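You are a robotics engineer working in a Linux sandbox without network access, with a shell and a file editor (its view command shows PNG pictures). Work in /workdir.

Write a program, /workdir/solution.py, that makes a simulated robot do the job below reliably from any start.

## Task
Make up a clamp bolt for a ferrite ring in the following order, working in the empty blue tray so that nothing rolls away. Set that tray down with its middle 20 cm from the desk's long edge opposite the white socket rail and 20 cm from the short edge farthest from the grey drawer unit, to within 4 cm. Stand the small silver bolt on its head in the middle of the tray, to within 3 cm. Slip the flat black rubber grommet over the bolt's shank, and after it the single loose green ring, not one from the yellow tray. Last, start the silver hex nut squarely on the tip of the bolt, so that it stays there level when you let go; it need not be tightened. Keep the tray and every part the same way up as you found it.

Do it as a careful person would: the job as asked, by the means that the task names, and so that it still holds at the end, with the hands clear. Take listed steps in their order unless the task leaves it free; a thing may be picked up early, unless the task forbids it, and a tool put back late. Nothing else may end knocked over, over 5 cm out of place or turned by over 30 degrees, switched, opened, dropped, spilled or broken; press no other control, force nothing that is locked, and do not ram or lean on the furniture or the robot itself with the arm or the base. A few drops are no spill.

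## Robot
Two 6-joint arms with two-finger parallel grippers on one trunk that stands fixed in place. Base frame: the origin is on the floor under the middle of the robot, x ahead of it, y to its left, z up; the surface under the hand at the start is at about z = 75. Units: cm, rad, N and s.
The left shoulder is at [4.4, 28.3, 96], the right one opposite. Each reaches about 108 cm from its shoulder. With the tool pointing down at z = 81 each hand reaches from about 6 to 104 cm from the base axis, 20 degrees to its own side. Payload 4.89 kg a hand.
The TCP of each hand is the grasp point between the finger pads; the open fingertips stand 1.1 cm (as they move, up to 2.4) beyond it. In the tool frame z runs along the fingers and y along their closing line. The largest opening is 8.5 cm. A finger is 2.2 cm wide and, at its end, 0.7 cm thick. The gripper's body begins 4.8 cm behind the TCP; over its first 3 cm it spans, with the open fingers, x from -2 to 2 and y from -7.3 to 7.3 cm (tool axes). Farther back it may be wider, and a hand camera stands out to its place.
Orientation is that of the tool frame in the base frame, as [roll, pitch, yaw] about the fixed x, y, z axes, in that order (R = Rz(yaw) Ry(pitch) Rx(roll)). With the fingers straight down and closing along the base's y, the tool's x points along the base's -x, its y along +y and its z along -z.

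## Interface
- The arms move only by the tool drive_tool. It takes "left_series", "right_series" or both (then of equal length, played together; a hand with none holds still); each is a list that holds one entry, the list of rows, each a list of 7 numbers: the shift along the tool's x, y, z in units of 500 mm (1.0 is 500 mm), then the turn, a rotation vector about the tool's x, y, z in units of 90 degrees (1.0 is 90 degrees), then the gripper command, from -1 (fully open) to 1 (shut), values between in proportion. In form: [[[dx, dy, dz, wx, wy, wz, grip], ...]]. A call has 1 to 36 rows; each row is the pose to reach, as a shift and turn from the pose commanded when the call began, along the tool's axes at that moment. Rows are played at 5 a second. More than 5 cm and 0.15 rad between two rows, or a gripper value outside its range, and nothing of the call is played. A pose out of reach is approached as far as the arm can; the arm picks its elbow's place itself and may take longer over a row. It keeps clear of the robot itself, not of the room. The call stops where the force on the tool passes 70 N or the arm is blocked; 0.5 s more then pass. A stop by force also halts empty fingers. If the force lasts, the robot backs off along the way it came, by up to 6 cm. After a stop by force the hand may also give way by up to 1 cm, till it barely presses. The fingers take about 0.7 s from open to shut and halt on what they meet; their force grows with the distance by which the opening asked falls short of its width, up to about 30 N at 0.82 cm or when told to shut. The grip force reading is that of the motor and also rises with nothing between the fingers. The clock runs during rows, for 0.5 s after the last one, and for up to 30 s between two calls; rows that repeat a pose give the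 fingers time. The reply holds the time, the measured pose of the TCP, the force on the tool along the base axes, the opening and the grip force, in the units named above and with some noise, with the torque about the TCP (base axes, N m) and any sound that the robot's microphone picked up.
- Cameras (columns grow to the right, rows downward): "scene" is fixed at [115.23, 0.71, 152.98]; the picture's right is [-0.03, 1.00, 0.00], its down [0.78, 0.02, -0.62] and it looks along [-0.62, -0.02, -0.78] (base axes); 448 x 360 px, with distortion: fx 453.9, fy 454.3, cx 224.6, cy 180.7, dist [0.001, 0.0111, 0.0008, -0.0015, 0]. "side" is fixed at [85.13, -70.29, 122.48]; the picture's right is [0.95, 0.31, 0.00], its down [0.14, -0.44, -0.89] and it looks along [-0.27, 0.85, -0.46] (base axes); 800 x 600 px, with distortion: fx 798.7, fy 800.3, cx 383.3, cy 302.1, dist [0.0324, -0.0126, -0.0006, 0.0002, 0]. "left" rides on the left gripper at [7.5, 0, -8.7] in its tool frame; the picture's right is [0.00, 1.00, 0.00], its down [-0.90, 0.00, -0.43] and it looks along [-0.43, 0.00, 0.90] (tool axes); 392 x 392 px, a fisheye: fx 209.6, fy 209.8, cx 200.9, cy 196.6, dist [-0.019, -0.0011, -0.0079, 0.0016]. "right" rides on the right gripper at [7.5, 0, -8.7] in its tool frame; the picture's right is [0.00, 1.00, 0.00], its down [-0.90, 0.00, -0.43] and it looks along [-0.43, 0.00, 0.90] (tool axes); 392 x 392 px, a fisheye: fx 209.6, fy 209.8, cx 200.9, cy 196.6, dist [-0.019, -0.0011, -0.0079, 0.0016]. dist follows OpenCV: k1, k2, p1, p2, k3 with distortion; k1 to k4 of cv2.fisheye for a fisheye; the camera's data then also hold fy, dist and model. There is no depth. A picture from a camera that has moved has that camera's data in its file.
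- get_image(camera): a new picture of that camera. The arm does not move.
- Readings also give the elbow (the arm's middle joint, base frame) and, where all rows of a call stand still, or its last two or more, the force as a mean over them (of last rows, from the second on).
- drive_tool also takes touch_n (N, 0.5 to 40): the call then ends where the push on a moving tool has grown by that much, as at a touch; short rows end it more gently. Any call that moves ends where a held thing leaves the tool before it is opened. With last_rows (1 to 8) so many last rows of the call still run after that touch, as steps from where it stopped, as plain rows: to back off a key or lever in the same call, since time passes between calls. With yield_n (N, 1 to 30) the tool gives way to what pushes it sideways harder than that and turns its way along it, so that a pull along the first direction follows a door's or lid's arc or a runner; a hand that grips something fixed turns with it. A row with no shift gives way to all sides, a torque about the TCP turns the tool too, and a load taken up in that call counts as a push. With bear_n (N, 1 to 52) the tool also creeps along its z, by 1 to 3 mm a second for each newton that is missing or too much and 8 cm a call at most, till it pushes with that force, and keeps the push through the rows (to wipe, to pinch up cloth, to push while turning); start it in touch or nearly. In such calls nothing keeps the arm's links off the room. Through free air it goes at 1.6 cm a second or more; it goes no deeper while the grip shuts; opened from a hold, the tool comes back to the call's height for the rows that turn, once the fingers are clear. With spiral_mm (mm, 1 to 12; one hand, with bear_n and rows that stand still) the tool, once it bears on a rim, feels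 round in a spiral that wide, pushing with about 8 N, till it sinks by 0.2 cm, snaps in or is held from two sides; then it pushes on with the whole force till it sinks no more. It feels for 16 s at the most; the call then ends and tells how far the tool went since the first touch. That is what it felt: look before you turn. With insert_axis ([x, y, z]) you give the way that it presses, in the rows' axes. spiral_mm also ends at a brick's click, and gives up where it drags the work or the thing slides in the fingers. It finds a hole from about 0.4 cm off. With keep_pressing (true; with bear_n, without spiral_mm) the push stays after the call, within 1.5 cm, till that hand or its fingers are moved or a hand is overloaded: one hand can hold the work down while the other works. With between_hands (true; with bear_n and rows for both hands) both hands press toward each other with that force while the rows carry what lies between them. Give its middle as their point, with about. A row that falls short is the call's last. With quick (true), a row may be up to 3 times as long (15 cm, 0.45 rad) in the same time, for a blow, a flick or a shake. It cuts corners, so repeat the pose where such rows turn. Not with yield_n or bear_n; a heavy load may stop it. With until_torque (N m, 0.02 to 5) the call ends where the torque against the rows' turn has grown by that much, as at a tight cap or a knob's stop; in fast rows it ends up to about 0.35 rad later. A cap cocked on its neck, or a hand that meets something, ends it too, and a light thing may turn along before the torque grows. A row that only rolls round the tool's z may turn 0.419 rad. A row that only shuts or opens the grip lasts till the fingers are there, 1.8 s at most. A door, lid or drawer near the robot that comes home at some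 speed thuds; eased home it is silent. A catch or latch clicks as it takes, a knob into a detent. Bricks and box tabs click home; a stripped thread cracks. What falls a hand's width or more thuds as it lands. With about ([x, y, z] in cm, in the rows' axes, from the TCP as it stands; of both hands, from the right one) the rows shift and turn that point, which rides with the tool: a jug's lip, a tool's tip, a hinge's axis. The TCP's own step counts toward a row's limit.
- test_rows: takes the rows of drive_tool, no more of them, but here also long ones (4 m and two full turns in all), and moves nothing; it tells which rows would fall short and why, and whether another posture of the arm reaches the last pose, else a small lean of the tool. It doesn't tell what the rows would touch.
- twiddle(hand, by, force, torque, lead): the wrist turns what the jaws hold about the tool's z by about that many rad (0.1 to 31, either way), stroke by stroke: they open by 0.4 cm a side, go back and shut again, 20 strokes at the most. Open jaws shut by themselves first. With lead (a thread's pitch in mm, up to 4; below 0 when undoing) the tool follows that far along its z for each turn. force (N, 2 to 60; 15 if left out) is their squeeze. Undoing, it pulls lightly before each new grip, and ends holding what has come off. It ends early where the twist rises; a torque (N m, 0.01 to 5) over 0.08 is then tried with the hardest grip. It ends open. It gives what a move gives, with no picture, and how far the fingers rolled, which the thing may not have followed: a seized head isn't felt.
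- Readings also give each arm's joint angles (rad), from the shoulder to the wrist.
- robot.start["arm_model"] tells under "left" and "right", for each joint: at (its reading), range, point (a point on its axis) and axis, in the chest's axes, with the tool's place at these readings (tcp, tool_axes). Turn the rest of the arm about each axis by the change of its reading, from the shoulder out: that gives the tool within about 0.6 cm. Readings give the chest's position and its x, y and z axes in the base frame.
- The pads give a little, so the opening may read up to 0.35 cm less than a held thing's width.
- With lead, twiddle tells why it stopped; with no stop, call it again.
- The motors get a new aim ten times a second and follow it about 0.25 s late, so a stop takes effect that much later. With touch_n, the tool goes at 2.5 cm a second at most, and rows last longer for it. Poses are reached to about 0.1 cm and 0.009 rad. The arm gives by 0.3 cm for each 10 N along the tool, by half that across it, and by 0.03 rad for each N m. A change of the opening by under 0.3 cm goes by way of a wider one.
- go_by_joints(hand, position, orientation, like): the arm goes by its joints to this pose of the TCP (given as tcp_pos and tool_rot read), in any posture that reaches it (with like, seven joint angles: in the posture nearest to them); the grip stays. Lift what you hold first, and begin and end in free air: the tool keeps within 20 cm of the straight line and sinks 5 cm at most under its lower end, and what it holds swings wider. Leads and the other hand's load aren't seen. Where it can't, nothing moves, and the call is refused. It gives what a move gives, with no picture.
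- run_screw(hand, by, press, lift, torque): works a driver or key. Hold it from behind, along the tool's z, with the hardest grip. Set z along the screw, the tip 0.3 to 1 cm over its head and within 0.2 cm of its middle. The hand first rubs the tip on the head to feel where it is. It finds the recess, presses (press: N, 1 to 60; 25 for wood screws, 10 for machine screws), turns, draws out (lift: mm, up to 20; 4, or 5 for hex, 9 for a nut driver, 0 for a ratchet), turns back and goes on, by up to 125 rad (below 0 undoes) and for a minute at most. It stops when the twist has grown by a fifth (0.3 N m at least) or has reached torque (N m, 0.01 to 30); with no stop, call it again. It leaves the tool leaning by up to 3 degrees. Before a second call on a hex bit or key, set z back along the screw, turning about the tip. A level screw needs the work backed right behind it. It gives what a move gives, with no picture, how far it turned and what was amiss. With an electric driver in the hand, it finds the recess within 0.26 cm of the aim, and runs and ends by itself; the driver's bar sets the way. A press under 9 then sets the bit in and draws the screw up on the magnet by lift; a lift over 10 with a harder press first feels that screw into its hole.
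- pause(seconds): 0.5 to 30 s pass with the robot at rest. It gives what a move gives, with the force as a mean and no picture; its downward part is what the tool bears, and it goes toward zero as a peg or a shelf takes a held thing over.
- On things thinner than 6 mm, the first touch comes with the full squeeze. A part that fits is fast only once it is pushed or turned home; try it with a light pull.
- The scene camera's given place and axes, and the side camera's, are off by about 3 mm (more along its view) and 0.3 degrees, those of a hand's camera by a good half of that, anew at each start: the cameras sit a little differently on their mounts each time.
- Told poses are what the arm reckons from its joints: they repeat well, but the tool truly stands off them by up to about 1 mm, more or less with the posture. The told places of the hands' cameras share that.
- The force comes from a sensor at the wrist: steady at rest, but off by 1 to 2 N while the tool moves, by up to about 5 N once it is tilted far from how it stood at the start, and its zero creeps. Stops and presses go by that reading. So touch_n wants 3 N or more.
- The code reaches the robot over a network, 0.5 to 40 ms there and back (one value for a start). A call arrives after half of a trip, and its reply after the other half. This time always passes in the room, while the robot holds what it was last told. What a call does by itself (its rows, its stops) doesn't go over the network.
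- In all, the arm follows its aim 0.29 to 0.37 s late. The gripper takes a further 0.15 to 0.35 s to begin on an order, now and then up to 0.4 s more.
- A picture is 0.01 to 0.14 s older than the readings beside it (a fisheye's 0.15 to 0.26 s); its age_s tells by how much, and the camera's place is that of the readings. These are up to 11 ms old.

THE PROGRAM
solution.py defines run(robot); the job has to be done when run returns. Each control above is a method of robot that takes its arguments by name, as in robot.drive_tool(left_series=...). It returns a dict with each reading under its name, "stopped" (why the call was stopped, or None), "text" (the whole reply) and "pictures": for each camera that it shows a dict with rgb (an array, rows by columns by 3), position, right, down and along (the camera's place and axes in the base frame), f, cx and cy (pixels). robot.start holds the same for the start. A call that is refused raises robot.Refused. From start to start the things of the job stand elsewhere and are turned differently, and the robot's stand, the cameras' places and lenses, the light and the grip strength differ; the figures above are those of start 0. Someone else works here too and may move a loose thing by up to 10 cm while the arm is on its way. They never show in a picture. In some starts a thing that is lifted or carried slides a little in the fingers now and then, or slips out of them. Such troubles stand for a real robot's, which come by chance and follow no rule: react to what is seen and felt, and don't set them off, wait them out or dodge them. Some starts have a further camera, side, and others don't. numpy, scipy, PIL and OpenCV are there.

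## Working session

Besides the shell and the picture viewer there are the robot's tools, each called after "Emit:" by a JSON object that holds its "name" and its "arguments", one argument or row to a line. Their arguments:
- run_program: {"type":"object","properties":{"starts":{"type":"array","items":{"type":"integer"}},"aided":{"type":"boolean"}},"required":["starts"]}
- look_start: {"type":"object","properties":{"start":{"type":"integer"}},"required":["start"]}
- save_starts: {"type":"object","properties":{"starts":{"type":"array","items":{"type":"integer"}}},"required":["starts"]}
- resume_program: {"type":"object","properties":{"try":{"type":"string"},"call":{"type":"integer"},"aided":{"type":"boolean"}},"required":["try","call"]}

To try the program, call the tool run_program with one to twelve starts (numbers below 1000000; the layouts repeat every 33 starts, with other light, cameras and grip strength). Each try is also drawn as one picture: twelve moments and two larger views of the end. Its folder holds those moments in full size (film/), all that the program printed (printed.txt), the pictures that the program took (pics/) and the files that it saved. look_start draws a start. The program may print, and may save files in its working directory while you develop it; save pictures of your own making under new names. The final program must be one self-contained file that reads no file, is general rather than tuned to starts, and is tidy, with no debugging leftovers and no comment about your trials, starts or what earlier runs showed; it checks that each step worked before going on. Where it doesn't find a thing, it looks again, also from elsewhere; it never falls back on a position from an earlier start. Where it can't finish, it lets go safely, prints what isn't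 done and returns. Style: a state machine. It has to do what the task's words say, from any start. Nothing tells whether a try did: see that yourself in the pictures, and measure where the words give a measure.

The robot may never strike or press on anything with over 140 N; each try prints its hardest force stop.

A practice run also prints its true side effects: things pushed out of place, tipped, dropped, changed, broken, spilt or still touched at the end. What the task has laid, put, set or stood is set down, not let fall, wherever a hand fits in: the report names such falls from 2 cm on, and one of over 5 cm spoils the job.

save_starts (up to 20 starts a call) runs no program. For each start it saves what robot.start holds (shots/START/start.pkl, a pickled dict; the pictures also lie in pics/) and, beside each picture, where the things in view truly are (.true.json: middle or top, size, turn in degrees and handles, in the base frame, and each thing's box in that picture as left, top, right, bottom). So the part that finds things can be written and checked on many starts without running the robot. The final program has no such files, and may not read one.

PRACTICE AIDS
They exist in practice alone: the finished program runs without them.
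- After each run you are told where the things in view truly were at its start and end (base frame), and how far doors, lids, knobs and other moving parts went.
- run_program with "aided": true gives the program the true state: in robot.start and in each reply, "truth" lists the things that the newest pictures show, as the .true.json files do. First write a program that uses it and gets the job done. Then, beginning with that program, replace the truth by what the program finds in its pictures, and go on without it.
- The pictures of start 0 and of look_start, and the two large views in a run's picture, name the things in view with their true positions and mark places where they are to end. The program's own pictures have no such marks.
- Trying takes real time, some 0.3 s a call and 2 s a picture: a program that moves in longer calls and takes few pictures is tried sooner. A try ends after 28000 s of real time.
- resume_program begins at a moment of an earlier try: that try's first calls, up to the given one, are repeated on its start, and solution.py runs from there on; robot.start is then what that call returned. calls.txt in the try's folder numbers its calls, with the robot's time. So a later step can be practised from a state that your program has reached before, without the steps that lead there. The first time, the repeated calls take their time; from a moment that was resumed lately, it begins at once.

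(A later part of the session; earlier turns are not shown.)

View /tmp/v.png

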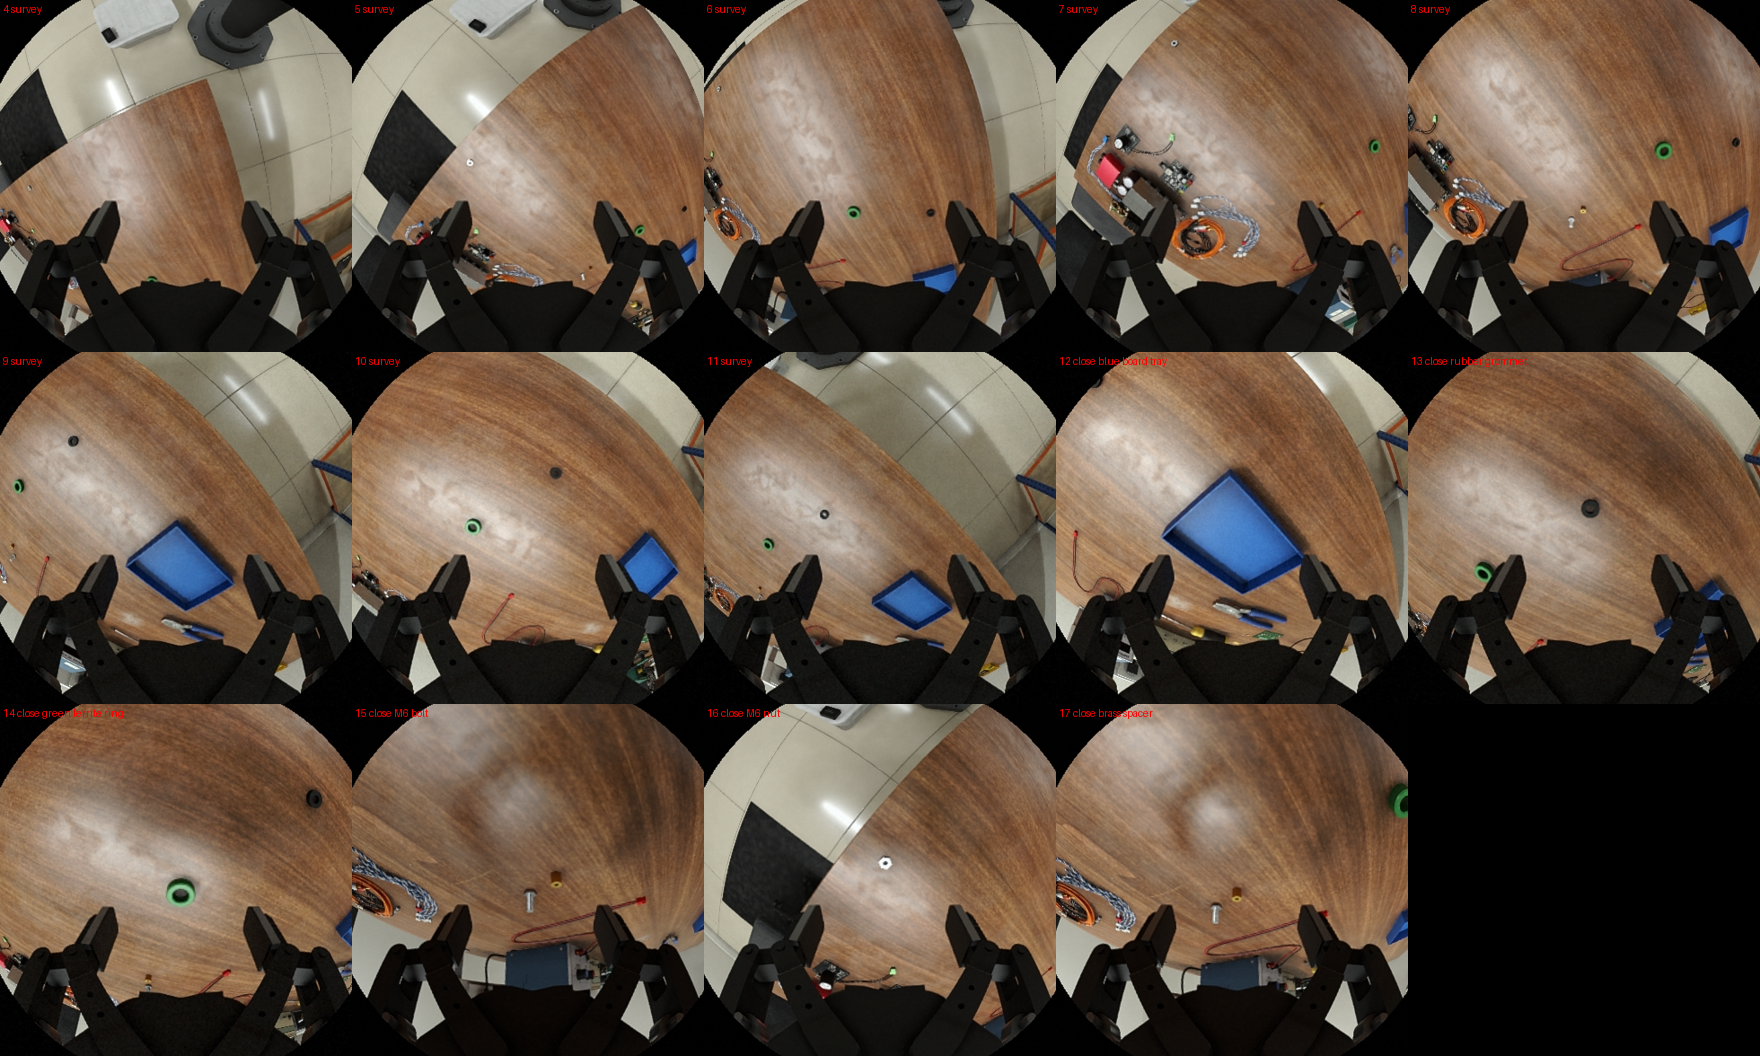

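Emit:
{"name": "run_program", "arguments": {
  "starts": [34,35,37,38,39,42,52,56,58,60,30,64],
  "aided": true
}}

```text
start 34: the program ran to its end; ended at 47 s after 34 calls; force stops 0; side effects: none; picture: runs/008_start34/film.png
truly, at the start (base frame, cm): blue board tray middle [64.5, 6.8, 76.1], turned -112.0 degrees; M6 bolt middle [75.9, -14.3, 76.0], turned -100.0 degrees; blue board tray top [64.5, 6.8, 75.2], turned -112.0 degrees; rubber grommet middle [82.6, 0.2, 75.2], turned -76.0 degrees; green ferrite ring middle [84.7, -12.6, 75.5], turned 86.0 degrees; M6 nut middle [52.2, -19.4, 75.2], turned 152.0 degrees; gate transformer board middle [83.8, -44.4, 76.4], turned 40.0 degrees; blue plug middle [83.3, -48.8, 76.0], turned -131.0 degrees; green plug middle [83.6, -35.4, 75.3], turned -98.0 degrees; yellow plug middle [83.4, -48.9, 75.3], turned 48.0 degrees; transformer wire middle [85.6, -39.5, 75.3]; transformer wire middle [85.9, -39.4, 75.3]; driver dust cap middle [88.3, -37.3, 75.8], turned -43.0 degrees; red pulse box middle [89.5, -49.1, 76.1], turned 45.0 degrees; driver board middle [90.9, -35.0, 76.0], turned 47.0 degrees; overcurrent sense lead middle [89.9, -52.6, 75.5]
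truly, at the end (base frame, cm): blue board tray middle [64.5, 6.8, 76.1], turned -112.0 degrees; M6 bolt middle [75.9, -14.3, 76.0], turned -100.0 degrees; blue board tray top [64.5, 6.8, 75.2], turned -112.0 degrees; rubber grommet middle [82.6, 0.2, 75.2], turned -76.0 degrees; green ferrite ring middle [84.7, -12.6, 75.5], turned 86.0 degrees; M6 nut middle [52.2, -19.4, 75.2], turned 152.0 degrees; brass spacer middle [88.4, -4.9, 75.5], turned -135.0 degrees; supply lead plug middle [98.0, 3.2, 75.3], turned -135.0 degrees; driver power lead middle [100.0, -23.3, 75.2]; number 4 gate lead middle [99.9, -23.5, 75.2]; red supply lead middle [110.3, -1.9, 75.2]; black supply lead middle [110.3, -1.0, 75.2]; number 2 gate lead middle [100.7, -24.2, 75.3]; number 3 gate lead middle [101.4, -24.2, 75.3]; number 1 gate lead middle [102.0, -24.1, 75.2]; 4A gate lead plug middle [95.1, -31.7, 75.3], turned -155.0 degrees
truly, parts that move: bench supply voltage knob turns from 0 (shut) to 270 (open) degrees: 0 at the start, 0 to 0 on the way, 0 at the end; bench supply current limit knob turns from 0 (shut) to 270 (open) degrees: 135 at the start, 135 to 135 on the way, 135 at the end
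42.49291715332079 39.201272035563136 -13.400757999999998 10.005087999999999 24.209839999999993 13.39392 (np.float64(-0.032656200309131383), np.float64(0.7238255597740033), np.float64(-0.033248859733758115)) [0.033, 0.405, 0.0, 1.525, 1.93, 1.571, 0.033]
MOVE left [45. 50. 98.] 0.0 0 err 0.4  0.0001, 1.0]]

start 35: the program ran to its end; ended at 45 s after 34 calls; force stops 0; side effects: none; picture: runs/008_start35/film.png
truly, at the start (base frame, cm): blue board tray middle [86.8, 20.9, 76.1], turned 128.0 degrees; desk top top [123.7, 17.7, 75.0], turned -135.0 degrees; M6 bolt middle [61.1, -18.9, 76.0], turned 39.0 degrees; blue board tray top [86.8, 20.9, 75.2], turned 128.0 degrees; rubber grommet middle [86.0, -9.9, 75.2], turned 64.0 degrees; green ferrite ring middle [62.7, -31.6, 75.5], turned 21.0 degrees; M6 nut middle [85.7, -32.8, 75.2], turned -95.0 degrees; green plug middle [87.1, -38.9, 75.3], turned -98.0 degrees; gate transformer board middle [87.4, -47.9, 76.4], turned 40.0 degrees; brass spacer middle [86.0, -14.4, 75.5], turned -135.0 degrees; transformer wire middle [89.2, -43.1, 75.3]; transformer wire middle [89.4, -43.0, 75.3]; blue plug middle [86.8, -52.3, 76.0], turned -131.0 degrees; driver dust cap middle [91.8, -40.8, 75.8], turned -43.0 degrees
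truly, at the end (base frame, cm): blue board tray middle [86.8, 20.9, 76.1], turned 128.0 degrees; desk top top [123.7, 17.7, 75.0], turned -135.0 degrees; M6 bolt middle [61.1, -18.9, 76.0], turned 39.0 degrees; blue board tray top [86.8, 20.9, 75.2], turned 128.0 degrees; rubber grommet middle [86.0, -9.9, 75.2], turned 64.0 degrees; green ferrite ring middle [62.7, -31.6, 75.5], turned 21.0 degrees; M6 nut middle [85.7, -32.8, 75.2], turned -95.0 degrees; brass spacer middle [86.0, -14.4, 75.5], turned -135.0 degrees; supply lead plug middle [101.5, -0.4, 75.3], turned -135.0 degrees; driver power lead middle [103.5, -26.8, 75.2]; number 4 gate lead middle [103.5, -27.0, 75.2]; number 2 gate lead middle [104.3, -27.7, 75.3]; number 3 gate lead middle [104.9, -27.7, 75.3]; number 1 gate lead middle [105.5, -27.6, 75.2]; 4A gate lead plug middle [98.6, -35.3, 75.3], turned -155.0 degrees; 2A gate lead plug middle [101.5, -34.7, 75.3], turned 7.0 degrees
truly, parts that move: bench supply voltage knob turns from 0 (shut) to 270 (open) degrees: 0 at the start, 0 to 0 on the way, 0 at the end; pulse rate knob turns from 0 (shut) to 270 (open) degrees: 0 at the start, 0 to 0 on the way, 0 at the end
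42.499578069994435 39.19727117383413 -13.400819999999998 9.998484 24.21272400000001 13.395116999999997 (np.float64(-0.265194430195998), np.float64(0.7665355632617455), np.float64(-0.26578710481303414)) [0.265, 0.429, 0.0, 1.396, 1.826, 1.571, 0.267]

start 37: the program ran to its end; ended at 46 s after 34 calls; force stops 0; side effects: none; picture: runs/008_start37/film.png
truly, at the start (base frame, cm): blue board tray middle [109.4, 24.3, 76.1], turned -54.0 degrees; desk top top [127.3, 21.2, 75.0], turned -135.0 degrees; M6 bolt middle [94.6, -9.9, 76.0], turned -153.0 degrees; blue board tray top [109.4, 24.3, 75.2], turned -54.0 degrees; rubber grommet middle [98.8, 12.0, 75.2], turned -61.0 degrees; green ferrite ring middle [85.3, 6.5, 75.5], turned -19.0 degrees; M6 nut middle [85.3, -35.9, 75.2], turned 15.0 degrees; green plug middle [90.6, -35.4, 75.3], turned -98.0 degrees; gate transformer board middle [90.9, -44.4, 76.4], turned 40.0 degrees; transformer wire middle [92.7, -39.5, 75.3]; transformer wire middle [93.0, -39.4, 75.3]; blue plug middle [90.3, -48.8, 76.0], turned -131.0 degrees; yellow plug middle [90.4, -48.9, 75.3], turned 48.0 degrees; driver dust cap middle [95.3, -37.3, 75.8], turned -43.0 degrees
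truly, at the end (base frame, cm): blue board tray middle [109.4, 24.3, 76.1], turned -54.0 degrees; desk top top [127.3, 21.2, 75.0], turned -135.0 degrees; M6 bolt middle [94.6, -9.9, 76.0], turned -153.0 degrees; blue board tray top [109.4, 24.3, 75.2], turned -54.0 degrees; rubber grommet middle [103.6, 8.3, 75.2], turned -74.0 degrees; green ferrite ring middle [85.3, 6.5, 75.5], turned -19.0 degrees; M6 nut middle [85.3, -35.9, 75.2], turned 15.0 degrees; brass spacer middle [100.0, -5.2, 75.5], turned -135.0 degrees; supply lead plug middle [105.0, 3.2, 75.3], turned -135.0 degrees; driver power lead middle [107.0, -23.3, 75.2]; number 4 gate lead middle [107.0, -23.5, 75.2]; red supply lead middle [117.4, -1.9, 75.2]; black supply lead middle [117.3, -1.0, 75.2]; number 2 gate lead middle [107.8, -24.2, 75.3]; number 3 gate lead middle [108.5, -24.2, 75.3]; number 1 gate lead middle [109.0, -24.1, 75.2]
truly, parts that move: bench supply voltage knob turns from 0 (shut) to 270 (open) degrees: 0 at the start, 0 to 0 on the way, 0 at the end; bench supply current limit knob turns from 0 (shut) to 270 (open) degrees: 135 at the start, 135 to 135 on the way, 135 at the end; kit tester function knob turns from 0 (shut) to 270 (open) degrees: 0 at the start, 0 to 0 on the way, 0 at the end; pulse rate knob turns from 0 (shut) to 270 (open) degrees: 0 at the start, 0 to 0 on the way, 0 at the end
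42.495084026546735 39.195453283477036 -13.404331999999998 9.998148 24.208082000000005 13.396434000000001 (np.float64(-0.03633667726811651), np.float64(0.7220343208472402), np.float64(-0.03674403012547129)) [0.037, 0.302, 0.0, 1.531, 1.833, 1.571, 0.037]
MOVE right [ 93.1 -10.2  81.1] 0.2 0.15 err 0.3 -0.0001, 1.0]]

start 38: the program ran to its end; ended at 47 s after 34 calls; force stops 0; side effects: none; picture: runs/008_start38/film.png
truly, at the start (base frame, cm): blue board tray middle [60.2, 8.6, 76.1], turned 125.0 degrees; desk top top [120.2, 21.2, 75.0], turned -135.0 degrees; M6 bolt middle [76.6, -20.9, 76.0], turned -93.0 degrees; blue board tray top [60.2, 8.6, 75.2], turned 125.0 degrees; rubber grommet middle [92.8, 24.9, 75.2], turned 77.0 degrees; green ferrite ring middle [89.0, -0.9, 75.5], turned 124.0 degrees; M6 nut middle [69.7, -33.4, 75.2], turned -73.0 degrees; green plug middle [83.6, -35.4, 75.3], turned -98.0 degrees; transformer wire middle [85.6, -39.5, 75.3]; transformer wire middle [85.9, -39.5, 75.3]; gate transformer board middle [83.8, -44.4, 76.4], turned 40.0 degrees; driver dust cap middle [88.3, -37.3, 75.8], turned -43.0 degrees; driver board middle [90.8, -35.0, 76.0], turned 47.0 degrees; blue plug middle [83.3, -48.8, 76.0], turned -131.0 degrees; brass spacer middle [87.0, -6.3, 75.5], turned -135.0 degrees; power bridge board middle [95.4, -40.6, 77.8], turned 45.0 degrees
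truly, at the end (base frame, cm): blue board tray middle [60.2, 8.6, 76.1], turned 125.0 degrees; M6 bolt middle [76.6, -20.9, 76.0], turned -93.0 degrees; blue board tray top [60.2, 8.6, 75.2], turned 125.0 degrees; rubber grommet middle [92.8, 24.9, 75.2], turned 77.0 degrees; green ferrite ring middle [89.0, -0.9, 75.5], turned 124.0 degrees; M6 nut middle [69.7, -33.4, 75.2], turned -73.0 degrees; brass spacer middle [87.0, -6.3, 75.5], turned -135.0 degrees; supply lead plug middle [98.0, 3.1, 75.3], turned -135.0 degrees; driver power lead middle [99.9, -23.3, 75.2]; number 4 gate lead middle [99.9, -23.5, 75.2]; number 2 gate lead middle [100.7, -24.2, 75.3]; number 3 gate lead middle [101.4, -24.2, 75.3]; red supply lead middle [110.3, -2.0, 75.2]; number 1 gate lead middle [102.0, -24.1, 75.2]; black supply lead middle [110.3, -1.0, 75.2]; red plug middle [105.6, -22.5, 75.3], turned 77.0 degrees
truly, parts that move: bench supply voltage knob turns from 0 (shut) to 270 (open) degrees: 0 at the start, 0 to 0 on the way, 0 at the end; bench supply current limit knob turns from 0 (shut) to 270 (open) degrees: 135 at the start, 135 to 135 on the way, 135 at the end
42.49589100660059 39.19950996806888 -13.396449000000002 9.993909999999996 24.202309999999997 13.399243999999994 (np.float64(-0.18818311429844156), np.float64(0.7060893507591336), np.float64(-0.18859016640757564)) [0.188, 0.257, 0.0, 1.574, 1.833, 1.573, 0.187]

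start 39: the program ran to its end; ended at 43 s after 34 calls; force stops 0; side effects: none; picture: runs/008_start39/film.png
truly, at the start (base frame, cm): blue board tray middle [82.7, 27.3, 76.1], turned -107.0 degrees; desk top top [123.7, 24.7, 75.0], turned -135.0 degrees; M6 bolt middle [89.4, -15.6, 76.0], turned 82.0 degrees; blue board tray top [82.7, 27.3, 75.2], turned -107.0 degrees; rubber grommet middle [92.7, 11.1, 75.2], turned -79.0 degrees; green ferrite ring middle [88.7, -24.3, 75.5], turned -84.0 degrees; M6 nut middle [95.4, -17.5, 75.2], turned 47.0 degrees; green plug middle [87.1, -31.9, 75.3], turned -98.0 degrees; gate transformer board middle [87.4, -40.8, 76.4], turned 40.0 degrees; transformer wire middle [89.1, -36.0, 75.3]; transformer wire middle [89.4, -35.9, 75.3]; supply lead plug middle [101.5, 6.7, 75.3], turned -135.0 degrees; blue plug middle [86.8, -45.3, 76.0], turned -131.0 degrees; brass spacer middle [96.9, -2.2, 75.5], turned -135.0 degrees; driver dust cap middle [91.8, -33.8, 75.8], turned -43.0 degrees
truly, at the end (base frame, cm): blue board tray middle [82.7, 27.3, 76.1], turned -107.0 degrees; desk top top [123.7, 24.7, 75.0], turned -135.0 degrees; M6 bolt middle [89.4, -15.6, 76.0], turned 82.0 degrees; blue board tray top [82.7, 27.3, 75.2], turned -107.0 degrees; rubber grommet middle [92.7, 11.1, 75.2], turned -79.0 degrees; green ferrite ring middle [88.7, -24.3, 75.5], turned -84.0 degrees; M6 nut middle [95.4, -17.5, 75.2], turned 47.0 degrees; brass spacer middle [96.9, -2.2, 75.5], turned -135.0 degrees; supply lead plug middle [101.5, 6.7, 75.3], turned -135.0 degrees; driver power lead middle [103.5, -19.7, 75.2]; number 4 gate lead middle [103.4, -20.0, 75.2]; red supply lead middle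 [113.8, 1.6, 75.2]; black supply lead middle [113.8, 2.5, 75.2]; number 2 gate lead middle [104.3, -20.7, 75.3]; number 3 gate lead middle [104.9, -20.7, 75.3]; number 1 gate lead middle [105.5, -20.6, 75.2]
truly, parts that move: pulse rate knob turns from 0 (shut) to 270 (open) degrees: 0 at the start, 0 to 0 on the way, 0 at the end; bench supply voltage knob turns from 0 (shut) to 270 (open) degrees: 0 at the start, 0 to 0 on the way, 0 at the end
42.499173303909096 39.197362011621806 -13.394366000000005 9.99807600000001 24.199405 13.403770999999995 (np.float64(-0.10740447271032372), np.float64(0.736913276694323), np.float64(-0.10781161022738393)) [0.108, 0.429, 0.0, 1.485, 1.915, 1.571, 0.106]

start 42: the program ran to its end; ended at 45 s after 34 calls; force stops 0; side effects: none; picture: runs/008_start42/film.png
truly, at the start (base frame, cm): blue board tray middle [65.1, 2.9, 76.1], turned -176.0 degrees; desk top top [113.1, 21.2, 75.0], turned -135.0 degrees; M6 bolt middle [72.9, -17.2, 76.0], turned -139.0 degrees; blue board tray top [65.1, 2.9, 75.2], turned -176.0 degrees; rubber grommet middle [92.8, -12.1, 75.2], turned -36.0 degrees; green ferrite ring middle [92.2, -18.1, 75.5], turned -119.0 degrees; M6 nut middle [61.5, -24.0, 75.2], turned 86.0 degrees; gate transformer board middle [76.8, -44.4, 76.4], turned 40.0 degrees; green plug middle [76.5, -35.4, 75.3], turned -98.0 degrees; transformer wire middle [78.5, -39.5, 75.3]; blue plug middle [76.2, -48.8, 76.0], turned -131.0 degrees; transformer wire middle [78.8, -39.4, 75.3]; driver dust cap middle [81.2, -37.3, 75.8], turned -43.0 degrees; driver board middle [83.8, -35.0, 76.0], turned 47.0 degrees; red pulse box middle [82.5, -49.2, 76.1], turned 45.0 degrees; power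 bridge board middle [88.3, -40.5, 77.8], turned 45.0 degrees
truly, at the end (base frame, cm): blue board tray middle [65.1, 2.9, 76.1], turned -176.0 degrees; desk top top [113.1, 21.2, 75.0], turned -135.0 degrees; M6 bolt middle [72.9, -17.2, 76.0], turned -139.0 degrees; blue board tray top [65.1, 2.9, 75.2], turned -176.0 degrees; rubber grommet middle [92.8, -12.1, 75.2], turned -36.0 degrees; green ferrite ring middle [92.2, -18.1, 75.5], turned -119.0 degrees; M6 nut middle [61.5, -24.0, 75.2], turned 86.0 degrees; brass spacer middle [78.3, -8.0, 75.5], turned -135.0 degrees; supply lead plug middle [90.9, 3.2, 75.3], turned -135.0 degrees; driver power lead middle [92.9, -23.3, 75.2]; number 4 gate lead middle [92.8, -23.5, 75.2]; number 2 gate lead middle [93.7, -24.2, 75.3]; number 3 gate lead middle [94.3, -24.2, 75.3]; number 1 gate lead middle [94.9, -24.1, 75.2]; red plug middle [98.5, -22.5, 75.3], turned 77.0 degrees; red supply lead middle [103.2, -1.9, 75.2]
truly, parts that move: bench supply voltage knob turns from 0 (shut) to 270 (open) degrees: 0 at the start, 0 to 0 on the way, 0 at the end; bench supply current limit knob turns from 0 (shut) to 270 (open) degrees: 135 at the start, 135 to 135 on the way, 135 at the end
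42.49858145851958 39.203759502005994 -13.398960000000002 9.997344999999994 24.21076200000001 13.397025 (np.float64(-0.2552885889206903), np.float64(0.6670121492293598), np.float64(-0.25488126275283196)) [0.257, 0.11, 0.0, 1.682, 1.792, 1.571, 0.255]

start 52: the program ran to its end; ended at 44 s after 34 calls; force stops 0; side effects: none; picture: runs/008_start52/film.png
truly, at the start (base frame, cm): blue board tray middle [84.2, 16.6, 76.1], turned 170.0 degrees; desk top top [120.2, 21.2, 75.0], turned -135.0 degrees; M6 bolt middle [76.7, -23.0, 76.0], turned 36.0 degrees; blue board tray top [84.2, 16.6, 75.2], turned 170.0 degrees; rubber grommet middle [88.8, 29.0, 75.2], turned -178.0 degrees; green ferrite ring middle [68.9, -32.4, 75.5], turned -111.0 degrees; M6 nut middle [88.5, -15.3, 75.2], turned -62.0 degrees; green plug middle [83.6, -35.4, 75.3], turned -98.0 degrees; gate transformer board middle [83.8, -44.4, 76.4], turned 40.0 degrees; transformer wire middle [85.6, -39.5, 75.3]; blue plug middle [83.3, -48.8, 76.0], turned -131.0 degrees; transformer wire middle [85.9, -39.4, 75.3]; driver dust cap middle [88.3, -37.3, 75.8], turned -43.0 degrees; pulse rate knob middle [86.5, -49.9, 76.2], turned to 0.0 degrees (shut 0.0, open 270.0); driver board middle [90.9, -35.0, 76.0], turned 47.0 degrees; pulse width knob middle [87.6, -51.0, 76.2], turned to 0.0 degrees (shut 0.0, open 270.0)
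truly, at the end (base frame, cm): blue board tray middle [84.2, 16.6, 76.1], turned 170.0 degrees; desk top top [120.2, 21.2, 75.0], turned -135.0 degrees; M6 bolt middle [76.7, -23.0, 76.0], turned 36.0 degrees; blue board tray top [84.2, 16.6, 75.2], turned 170.0 degrees; rubber grommet middle [88.8, 29.0, 75.2], turned -178.0 degrees; green ferrite ring middle [68.9, -32.4, 75.5], turned -111.0 degrees; M6 nut middle [88.5, -15.3, 75.2], turned -62.0 degrees; brass spacer middle [84.9, -8.5, 75.5], turned -135.0 degrees; supply lead plug middle [98.0, 3.2, 75.3], turned -135.0 degrees; driver power lead middle [100.0, -23.3, 75.2]; number 4 gate lead middle [99.9, -23.5, 75.2]; number 2 gate lead middle [100.7, -24.2, 75.3]; number 3 gate lead middle [101.4, -24.2, 75.3]; number 1 gate lead middle [102.0, -24.1, 75.2]; red plug middle [105.6, -22.5, 75.3], turned 77.0 degrees; red supply lead middle [110.3, -1.9, 75.2]
truly, parts that move: pulse rate knob turns from 0 (shut) to 270 (open) degrees: 0 at the start, 0 to 0 on the way, 0 at the end; pulse width knob turns from 0 (shut) to 270 (open) degrees: 0 at the start, 0 to 0 on the way, 0 at the end; bench supply voltage knob turns from 0 (shut) to 270 (open) degrees: 0 at the start, 0 to 0 on the way, 0 at the end; bench supply current limit knob turns from 0 (shut) to 270 (open) degrees: 135 at the start, 135 to 135 on the way, 135 at the end; bench supply power button slides from 0 (shut) to 2 (open) mm: -0 at the start, -0 to -0 on the way, -0 at the end; kit tester function knob turns from 0 (shut) to 270 (open) degrees: 0 at the start, 0 to 0 on the way, 0 at the end
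42.500595816012414 39.19499591925118 -13.397706 10.004786000000001 24.204839000000003 13.403137000000003 (np.float64(-0.17821997773710777), np.float64(0.6275383115988523), np.float64(-0.1776273385762326)) [0.178, 0.175, 0.0, 1.787, 1.962, 1.571, 0.178]
MOVE left [45. 50. 98.] 0.0 0 err 0.3 , 1.0]]

start 56: the program ran to its end; ended at 45 s after 34 calls; force stops 0; side effects: none; picture: runs/008_start56/film.png
truly, at the start (base frame, cm): blue board tray middle [80.0, 23.5, 76.1], turned 44.0 degrees; desk top top [113.1, 21.2, 75.0], turned -135.0 degrees; M6 bolt middle [75.7, -21.1, 76.0], turned -71.0 degrees; blue board tray top [80.0, 23.5, 75.2], turned 44.0 degrees; rubber grommet middle [89.2, 8.6, 75.2], turned -174.0 degrees; green ferrite ring middle [81.7, -21.6, 75.5], turned -90.0 degrees; M6 nut middle [44.1, -15.4, 75.2], turned -173.0 degrees; green plug middle [76.5, -35.4, 75.3], turned -98.0 degrees; transformer wire middle [78.5, -39.5, 75.3]; driver dust cap middle [81.2, -37.3, 75.8], turned -43.0 degrees; transformer wire middle [78.8, -39.4, 75.3]; gate transformer board middle [76.8, -44.4, 76.4], turned 40.0 degrees; driver board middle [83.8, -35.0, 76.0], turned 47.0 degrees; blue plug middle [76.2, -48.8, 76.0], turned -131.0 degrees; power bridge board middle [88.3, -40.5, 77.8], turned 45.0 degrees; 4A gate lead plug middle [88.0, -31.7, 75.3], turned -155.0 degrees
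truly, at the end (base frame, cm): blue board tray middle [80.0, 23.5, 76.1], turned 44.0 degrees; desk top top [113.1, 21.2, 75.0], turned -135.0 degrees; M6 bolt middle [75.7, -21.1, 76.0], turned -71.0 degrees; blue board tray top [80.0, 23.5, 75.2], turned 44.0 degrees; rubber grommet middle [80.5, 6.2, 75.2], turned -178.0 degrees; green ferrite ring middle [81.7, -21.6, 75.5], turned -90.0 degrees; M6 nut middle [44.1, -15.4, 75.2], turned -173.0 degrees; brass spacer middle [78.7, -7.6, 75.5], turned -135.0 degrees; supply lead plug middle [90.9, 3.2, 75.3], turned -135.0 degrees; driver power lead middle [92.9, -23.3, 75.2]; number 4 gate lead middle [92.8, -23.5, 75.2]; number 2 gate lead middle [93.7, -24.2, 75.3]; number 3 gate lead middle [94.3, -24.2, 75.3]; number 1 gate lead middle [94.9, -24.1, 75.2]; red supply lead middle [103.2, -1.9, 75.2]; black supply lead middle [103.2, -1.0, 75.2]
truly, parts that move: bench supply voltage knob turns from 0 (shut) to 270 (open) degrees: 0 at the start, 0 to 0 on the way, 0 at the end; bench supply current limit knob turns from 0 (shut) to 270 (open) degrees: 135 at the start, 135 to 135 on the way, 135 at the end; kit tester function knob turns from 0 (shut) to 270 (open) degrees: 0 at the start, 0 to 0 on the way, 0 at the end
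42.50310152473759 39.20211731991717 -13.402589999999998 10.005480000000002 24.20975999999999 13.396876000000004 (np.float64(-0.10498129230728473), np.float64(0.7593202789489791), np.float64(-0.10538859822587351)) [0.105, 0.421, 0.0, 1.419, 1.84, 1.571, 0.105]

start 58: the program ran to its end; ended at 48 s after 34 calls; force stops 0; side effects: none; picture: runs/008_start58/film.png
truly, at the start (base frame, cm): blue board tray middle [101.8, 37.5, 76.1], turned 1.0 degrees; desk top top [120.2, 21.2, 75.0], turned -135.0 degrees; M6 bolt middle [67.2, 6.1, 76.0], turned 172.0 degrees; blue board tray top [101.8, 37.5, 75.2], turned 1.0 degrees; rubber grommet middle [71.8, 5.9, 75.2], turned 73.0 degrees; green ferrite ring middle [92.8, -14.4, 75.5], turned 117.0 degrees; M6 nut middle [55.9, -18.1, 75.2], turned -60.0 degrees; green plug middle [83.6, -35.4, 75.3], turned -98.0 degrees; transformer wire middle [85.6, -39.5, 75.3]; transformer wire middle [85.9, -39.5, 75.3]; driver board middle [90.8, -35.0, 76.0], turned 47.0 degrees; gate transformer board middle [83.8, -44.4, 76.4], turned 40.0 degrees; 4A gate lead plug middle [95.1, -31.8, 75.3], turned -155.0 degrees; brass spacer middle [93.4, -5.7, 75.5], turned -135.0 degrees; 3A gate lead plug middle [96.4, -32.3, 75.3], turned -178.0 degrees; 2A gate lead plug middle [98.0, -31.1, 75.3], turned 7.0 degrees
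truly, at the end (base frame, cm): blue board tray middle [101.8, 37.5, 76.1], turned 1.0 degrees; desk top top [120.2, 21.2, 75.0], turned -135.0 degrees; M6 bolt middle [67.2, 6.1, 76.0], turned 172.0 degrees; blue board tray top [101.8, 37.5, 75.2], turned 1.0 degrees; rubber grommet middle [66.2, 2.7, 75.2], turned 103.0 degrees; green ferrite ring middle [92.8, -14.4, 75.5], turned 117.0 degrees; M6 nut middle [55.9, -18.1, 75.2], turned -60.0 degrees; brass spacer middle [93.4, -5.7, 75.5], turned -135.0 degrees; supply lead plug middle [98.0, 3.1, 75.3], turned -135.0 degrees; red supply lead middle [110.3, -2.0, 75.2]; driver power lead middle [99.9, -23.3, 75.2]; black supply lead middle [110.3, -1.0, 75.2]; number 4 gate lead middle [99.9, -23.5, 75.2]; number 2 gate lead middle [100.7, -24.2, 75.3]; number 3 gate lead middle [101.4, -24.2, 75.3]; number 1 gate lead middle [102.0, -24.1, 75.2]
truly, parts that move: bench supply voltage knob turns from 0 (shut) to 270 (open) degrees: 0 at the start, 0 to 0 on the way, 0 at the end; bench supply current limit knob turns from 0 (shut) to 270 (open) degrees: 135 at the start, 135 to 135 on the way, 135 at the end; bench supply power button slides from 0 (shut) to 2 (open) mm: -0 at the start, -0 to -0 on the way, -0 at the end; kit tester function knob turns from 0 (shut) to 270 (open) degrees: 0 at the start, 0 to 0 on the way, 0 at the end
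42.501304985864905 39.19670831203252 -13.402224000000004 10.001904000000009 24.208558999999994 13.398575 (np.float64(-0.0889657017612453), np.float64(0.7290854790378539), np.float64(-0.08837305546525674)) [0.089, 0.278, 0.0, 1.51, 1.785, 1.571, 0.089]

start 60: the program ran to its end; ended at 44 s after 34 calls; force stops 0; side effects: none; picture: runs/008_start60/film.png
truly, at the start (base frame, cm): blue board tray middle [70.8, -0.3, 76.1], turned -42.0 degrees; desk top top [120.2, 21.2, 75.0], turned -135.0 degrees; M6 bolt middle [86.4, -16.4, 76.0], turned -128.0 degrees; blue board tray top [70.8, -0.3, 75.2], turned -42.0 degrees; rubber grommet middle [75.3, 28.7, 75.2], turned 52.0 degrees; green ferrite ring middle [84.9, -9.8, 75.5], turned -12.0 degrees; M6 nut middle [58.6, -19.9, 75.2], turned -74.0 degrees; green plug middle [83.6, -35.4, 75.3], turned -98.0 degrees; transformer wire middle [85.6, -39.5, 75.3]; transformer wire middle [85.9, -39.4, 75.3]; driver dust cap middle [88.3, -37.3, 75.8], turned -43.0 degrees; gate transformer board middle [83.8, -44.4, 76.4], turned 40.0 degrees; driver board middle [90.9, -35.0, 76.0], turned 47.0 degrees; blue plug middle [83.3, -48.8, 76.0], turned -131.0 degrees; 4A gate lead plug middle [95.1, -31.7, 75.3], turned -155.0 degrees; power bridge board middle [95.4, -40.5, 77.8], turned 45.0 degrees
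truly, at the end (base frame, cm): blue board tray middle [70.8, -0.3, 76.1], turned -42.0 degrees; desk top top [120.2, 21.2, 75.0], turned -135.0 degrees; M6 bolt middle [86.4, -16.4, 76.0], turned -128.0 degrees; blue board tray top [70.8, -0.3, 75.2], turned -42.0 degrees; rubber grommet middle [75.3, 28.7, 75.2], turned 52.0 degrees; green ferrite ring middle [84.9, -9.8, 75.5], turned -12.0 degrees; M6 nut middle [58.6, -19.9, 75.2], turned -74.0 degrees; brass spacer middle [87.8, -5.6, 75.5], turned -135.0 degrees; supply lead plug middle [98.0, 3.2, 75.3], turned -135.0 degrees; driver power lead middle [100.0, -23.3, 75.2]; number 4 gate lead middle [99.9, -23.5, 75.2]; number 2 gate lead middle [100.7, -24.2, 75.3]; red supply lead middle [110.3, -1.9, 75.2]; black supply lead middle [110.3, -1.0, 75.2]; number 3 gate lead middle [101.4, -24.2, 75.3]; number 1 gate lead middle [102.0, -24.1, 75.2]
truly, parts that move: bench supply voltage knob turns from 0 (shut) to 270 (open) degrees: 0 at the start, 0 to 0 on the way, 0 at the end; bench supply current limit knob turns from 0 (shut) to 270 (open) degrees: 135 at the start, 135 to 135 on the way, 135 at the end; bench supply power button slides from 0 (shut) to 2 (open) mm: -0 at the start, -0 to -0 on the way, -0 at the end
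42.50383745597801 39.195637826302814 -13.397552000000005 10.007811999999998 24.210704000000003 13.400651999999994 (np.float64(-0.14472042602051383), np.float64(0.6259659490422435), np.float64(-0.1463129063661245)) [0.145, 0.204, 0.0, 1.789, 1.993, 1.569, 0.147]

start 30: the program ran to its end; ended at 44 s after 34 calls; force stops 0; side effects: none; picture: runs/008_start30/film.png
truly, at the start (base frame, cm): blue board tray middle [88.8, 26.7, 76.1], turned 166.0 degrees; desk top top [120.2, 21.2, 75.0], turned -135.0 degrees; M6 bolt middle [82.0, 13.9, 76.0], turned -96.0 degrees; blue board tray top [88.8, 26.7, 75.2], turned 166.0 degrees; rubber grommet middle [80.2, 3.3, 75.2], turned 7.0 degrees; green ferrite ring middle [94.8, -6.6, 75.5], turned -143.0 degrees; M6 nut middle [76.4, -32.2, 75.2], turned -175.0 degrees; green plug middle [83.6, -35.4, 75.3], turned -98.0 degrees; gate transformer board middle [83.8, -44.4, 76.4], turned 40.0 degrees; transformer wire middle [85.6, -39.5, 75.3]; transformer wire middle [85.9, -39.4, 75.3]; blue plug middle [83.3, -48.8, 76.0], turned -131.0 degrees; driver dust cap middle [88.3, -37.3, 75.8], turned -43.0 degrees; driver board middle [90.9, -35.0, 76.0], turned 47.0 degrees; pulse rate knob middle [86.5, -49.9, 76.2], turned to 0.0 degrees (shut 0.0, open 270.0); brass spacer middle [84.4, -9.0, 75.5], turned -135.0 degrees
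truly, at the end (base frame, cm): blue board tray middle [88.8, 26.7, 76.1], turned 166.0 degrees; desk top top [120.2, 21.2, 75.0], turned -135.0 degrees; M6 bolt middle [82.0, 13.9, 76.0], turned -96.0 degrees; blue board tray top [88.8, 26.7, 75.2], turned 166.0 degrees; rubber grommet middle [80.2, 3.3, 75.2], turned 7.0 degrees; green ferrite ring middle [94.8, -6.6, 75.5], turned -143.0 degrees; M6 nut middle [76.4, -32.2, 75.2], turned -175.0 degrees; brass spacer middle [84.4, -9.0, 75.5], turned -135.0 degrees; supply lead plug middle [98.0, 3.2, 75.3], turned -135.0 degrees; driver power lead middle [100.0, -23.3, 75.2]; number 4 gate lead middle [99.9, -23.5, 75.2]; number 2 gate lead middle [100.7, -24.2, 75.3]; number 3 gate lead middle [101.4, -24.2, 75.3]; number 1 gate lead middle [102.0, -24.1, 75.2]; red plug middle [105.6, -22.5, 75.3], turned 77.0 degrees; 4A gate lead plug middle [95.1, -31.7, 75.3], turned -155.0 degrees
truly, parts that move: pulse rate knob turns from 0 (shut) to 270 (open) degrees: 0 at the start, 0 to 0 on the way, 0 at the end; bench supply voltage knob turns from 0 (shut) to 270 (open) degrees: 0 at the start, 0 to 0 on the way, 0 at the end; bench supply current limit knob turns from 0 (shut) to 270 (open) degrees: 135 at the start, 135 to 135 on the way, 135 at the end; bench supply power button slides from 0 (shut) to 2 (open) mm: -0 at the start, -0 to -0 on the way, -0 at the end; kit tester function knob turns from 0 (shut) to 270 (open) degrees: 0 at the start, 0 to 0 on the way, 0 at the end
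42.50077466566256 39.203938574846916 -13.402579999999995 10.000042000000002 24.197693999999995 13.399301999999999 (np.float64(0.8576112407035551), np.float64(0.45951981954457266), np.float64(0.8572045219018583)) [-0.857, -0.215, 0.0, 2.19, 1.974, 1.571, -0.857]
MOVE left [45. 50. 98.] 0.0 0 err 0.39

start 64: the program ran to its end; ended at 44 s after 34 calls; force stops 0; side effects: none; picture: runs/008_start64/film.png
truly, at the start (base frame, cm): blue board tray middle [85.8, 26.9, 76.1], turned -139.0 degrees; desk top top [120.2, 21.2, 75.0], turned -135.0 degrees; M6 bolt middle [77.6, -21.1, 76.0], turned -28.0 degrees; blue board tray top [85.8, 26.9, 75.2], turned -139.0 degrees; rubber grommet middle [76.6, 9.0, 75.2], turned -107.0 degrees; green ferrite ring middle [88.4, -30.1, 75.5], turned 135.0 degrees; M6 nut middle [94.3, -20.7, 75.2], turned -2.0 degrees; green plug middle [83.6, -35.4, 75.3], turned -98.0 degrees; gate transformer board middle [83.8, -44.4, 76.4], turned 40.0 degrees; transformer wire middle [85.6, -39.5, 75.3]; transformer wire middle [85.9, -39.4, 75.3]; driver dust cap middle [88.3, -37.3, 75.8], turned -43.0 degrees; blue plug middle [83.3, -48.8, 76.0], turned -131.0 degrees; driver board middle [90.9, -35.0, 76.0], turned 47.0 degrees; red pulse box middle [89.5, -49.1, 76.1], turned 45.0 degrees; power bridge board middle [95.4, -40.5, 77.8], turned 45.0 degrees
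truly, at the end (base frame, cm): blue board tray middle [85.8, 26.9, 76.1], turned -139.0 degrees; desk top top [120.2, 21.2, 75.0], turned -135.0 degrees; M6 bolt middle [77.6, -21.1, 76.0], turned -28.0 degrees; blue board tray top [85.8, 26.9, 75.2], turned -139.0 degrees; rubber grommet middle [76.6, 9.0, 75.2], turned -107.0 degrees; green ferrite ring middle [88.4, -30.1, 75.5], turned 135.0 degrees; M6 nut middle [94.3, -20.7, 75.2], turned -2.0 degrees; brass spacer middle [94.0, -6.3, 75.5], turned -135.0 degrees; supply lead plug middle [98.0, 3.2, 75.3], turned -135.0 degrees; driver power lead middle [100.0, -23.3, 75.2]; number 4 gate lead middle [99.9, -23.5, 75.2]; red supply lead middle [110.3, -1.9, 75.2]; black supply lead middle [110.3, -1.0, 75.2]; number 2 gate lead middle [100.7, -24.2, 75.3]; number 3 gate lead middle [101.4, -24.2, 75.3]; number 1 gate lead middle [102.0, -24.1, 75.2]
truly, parts that move: bench supply voltage knob turns from 0 (shut) to 270 (open) degrees: 0 at the start, 0 to 0 on the way, 0 at the end; bench supply current limit knob turns from 0 (shut) to 270 (open) degrees: 135 at the start, 135 to 135 on the way, 135 at the end
42.500269512064115 39.20046399187429 -13.396994000000003 9.996244 24.202874 13.40002 (np.float64(-0.04173081544932242), np.float64(0.6979686064118812), np.float64(-0.041138169076030476)) [0.042, 0.185, 0.0, 1.599, 1.782, 1.571, 0.044]
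```

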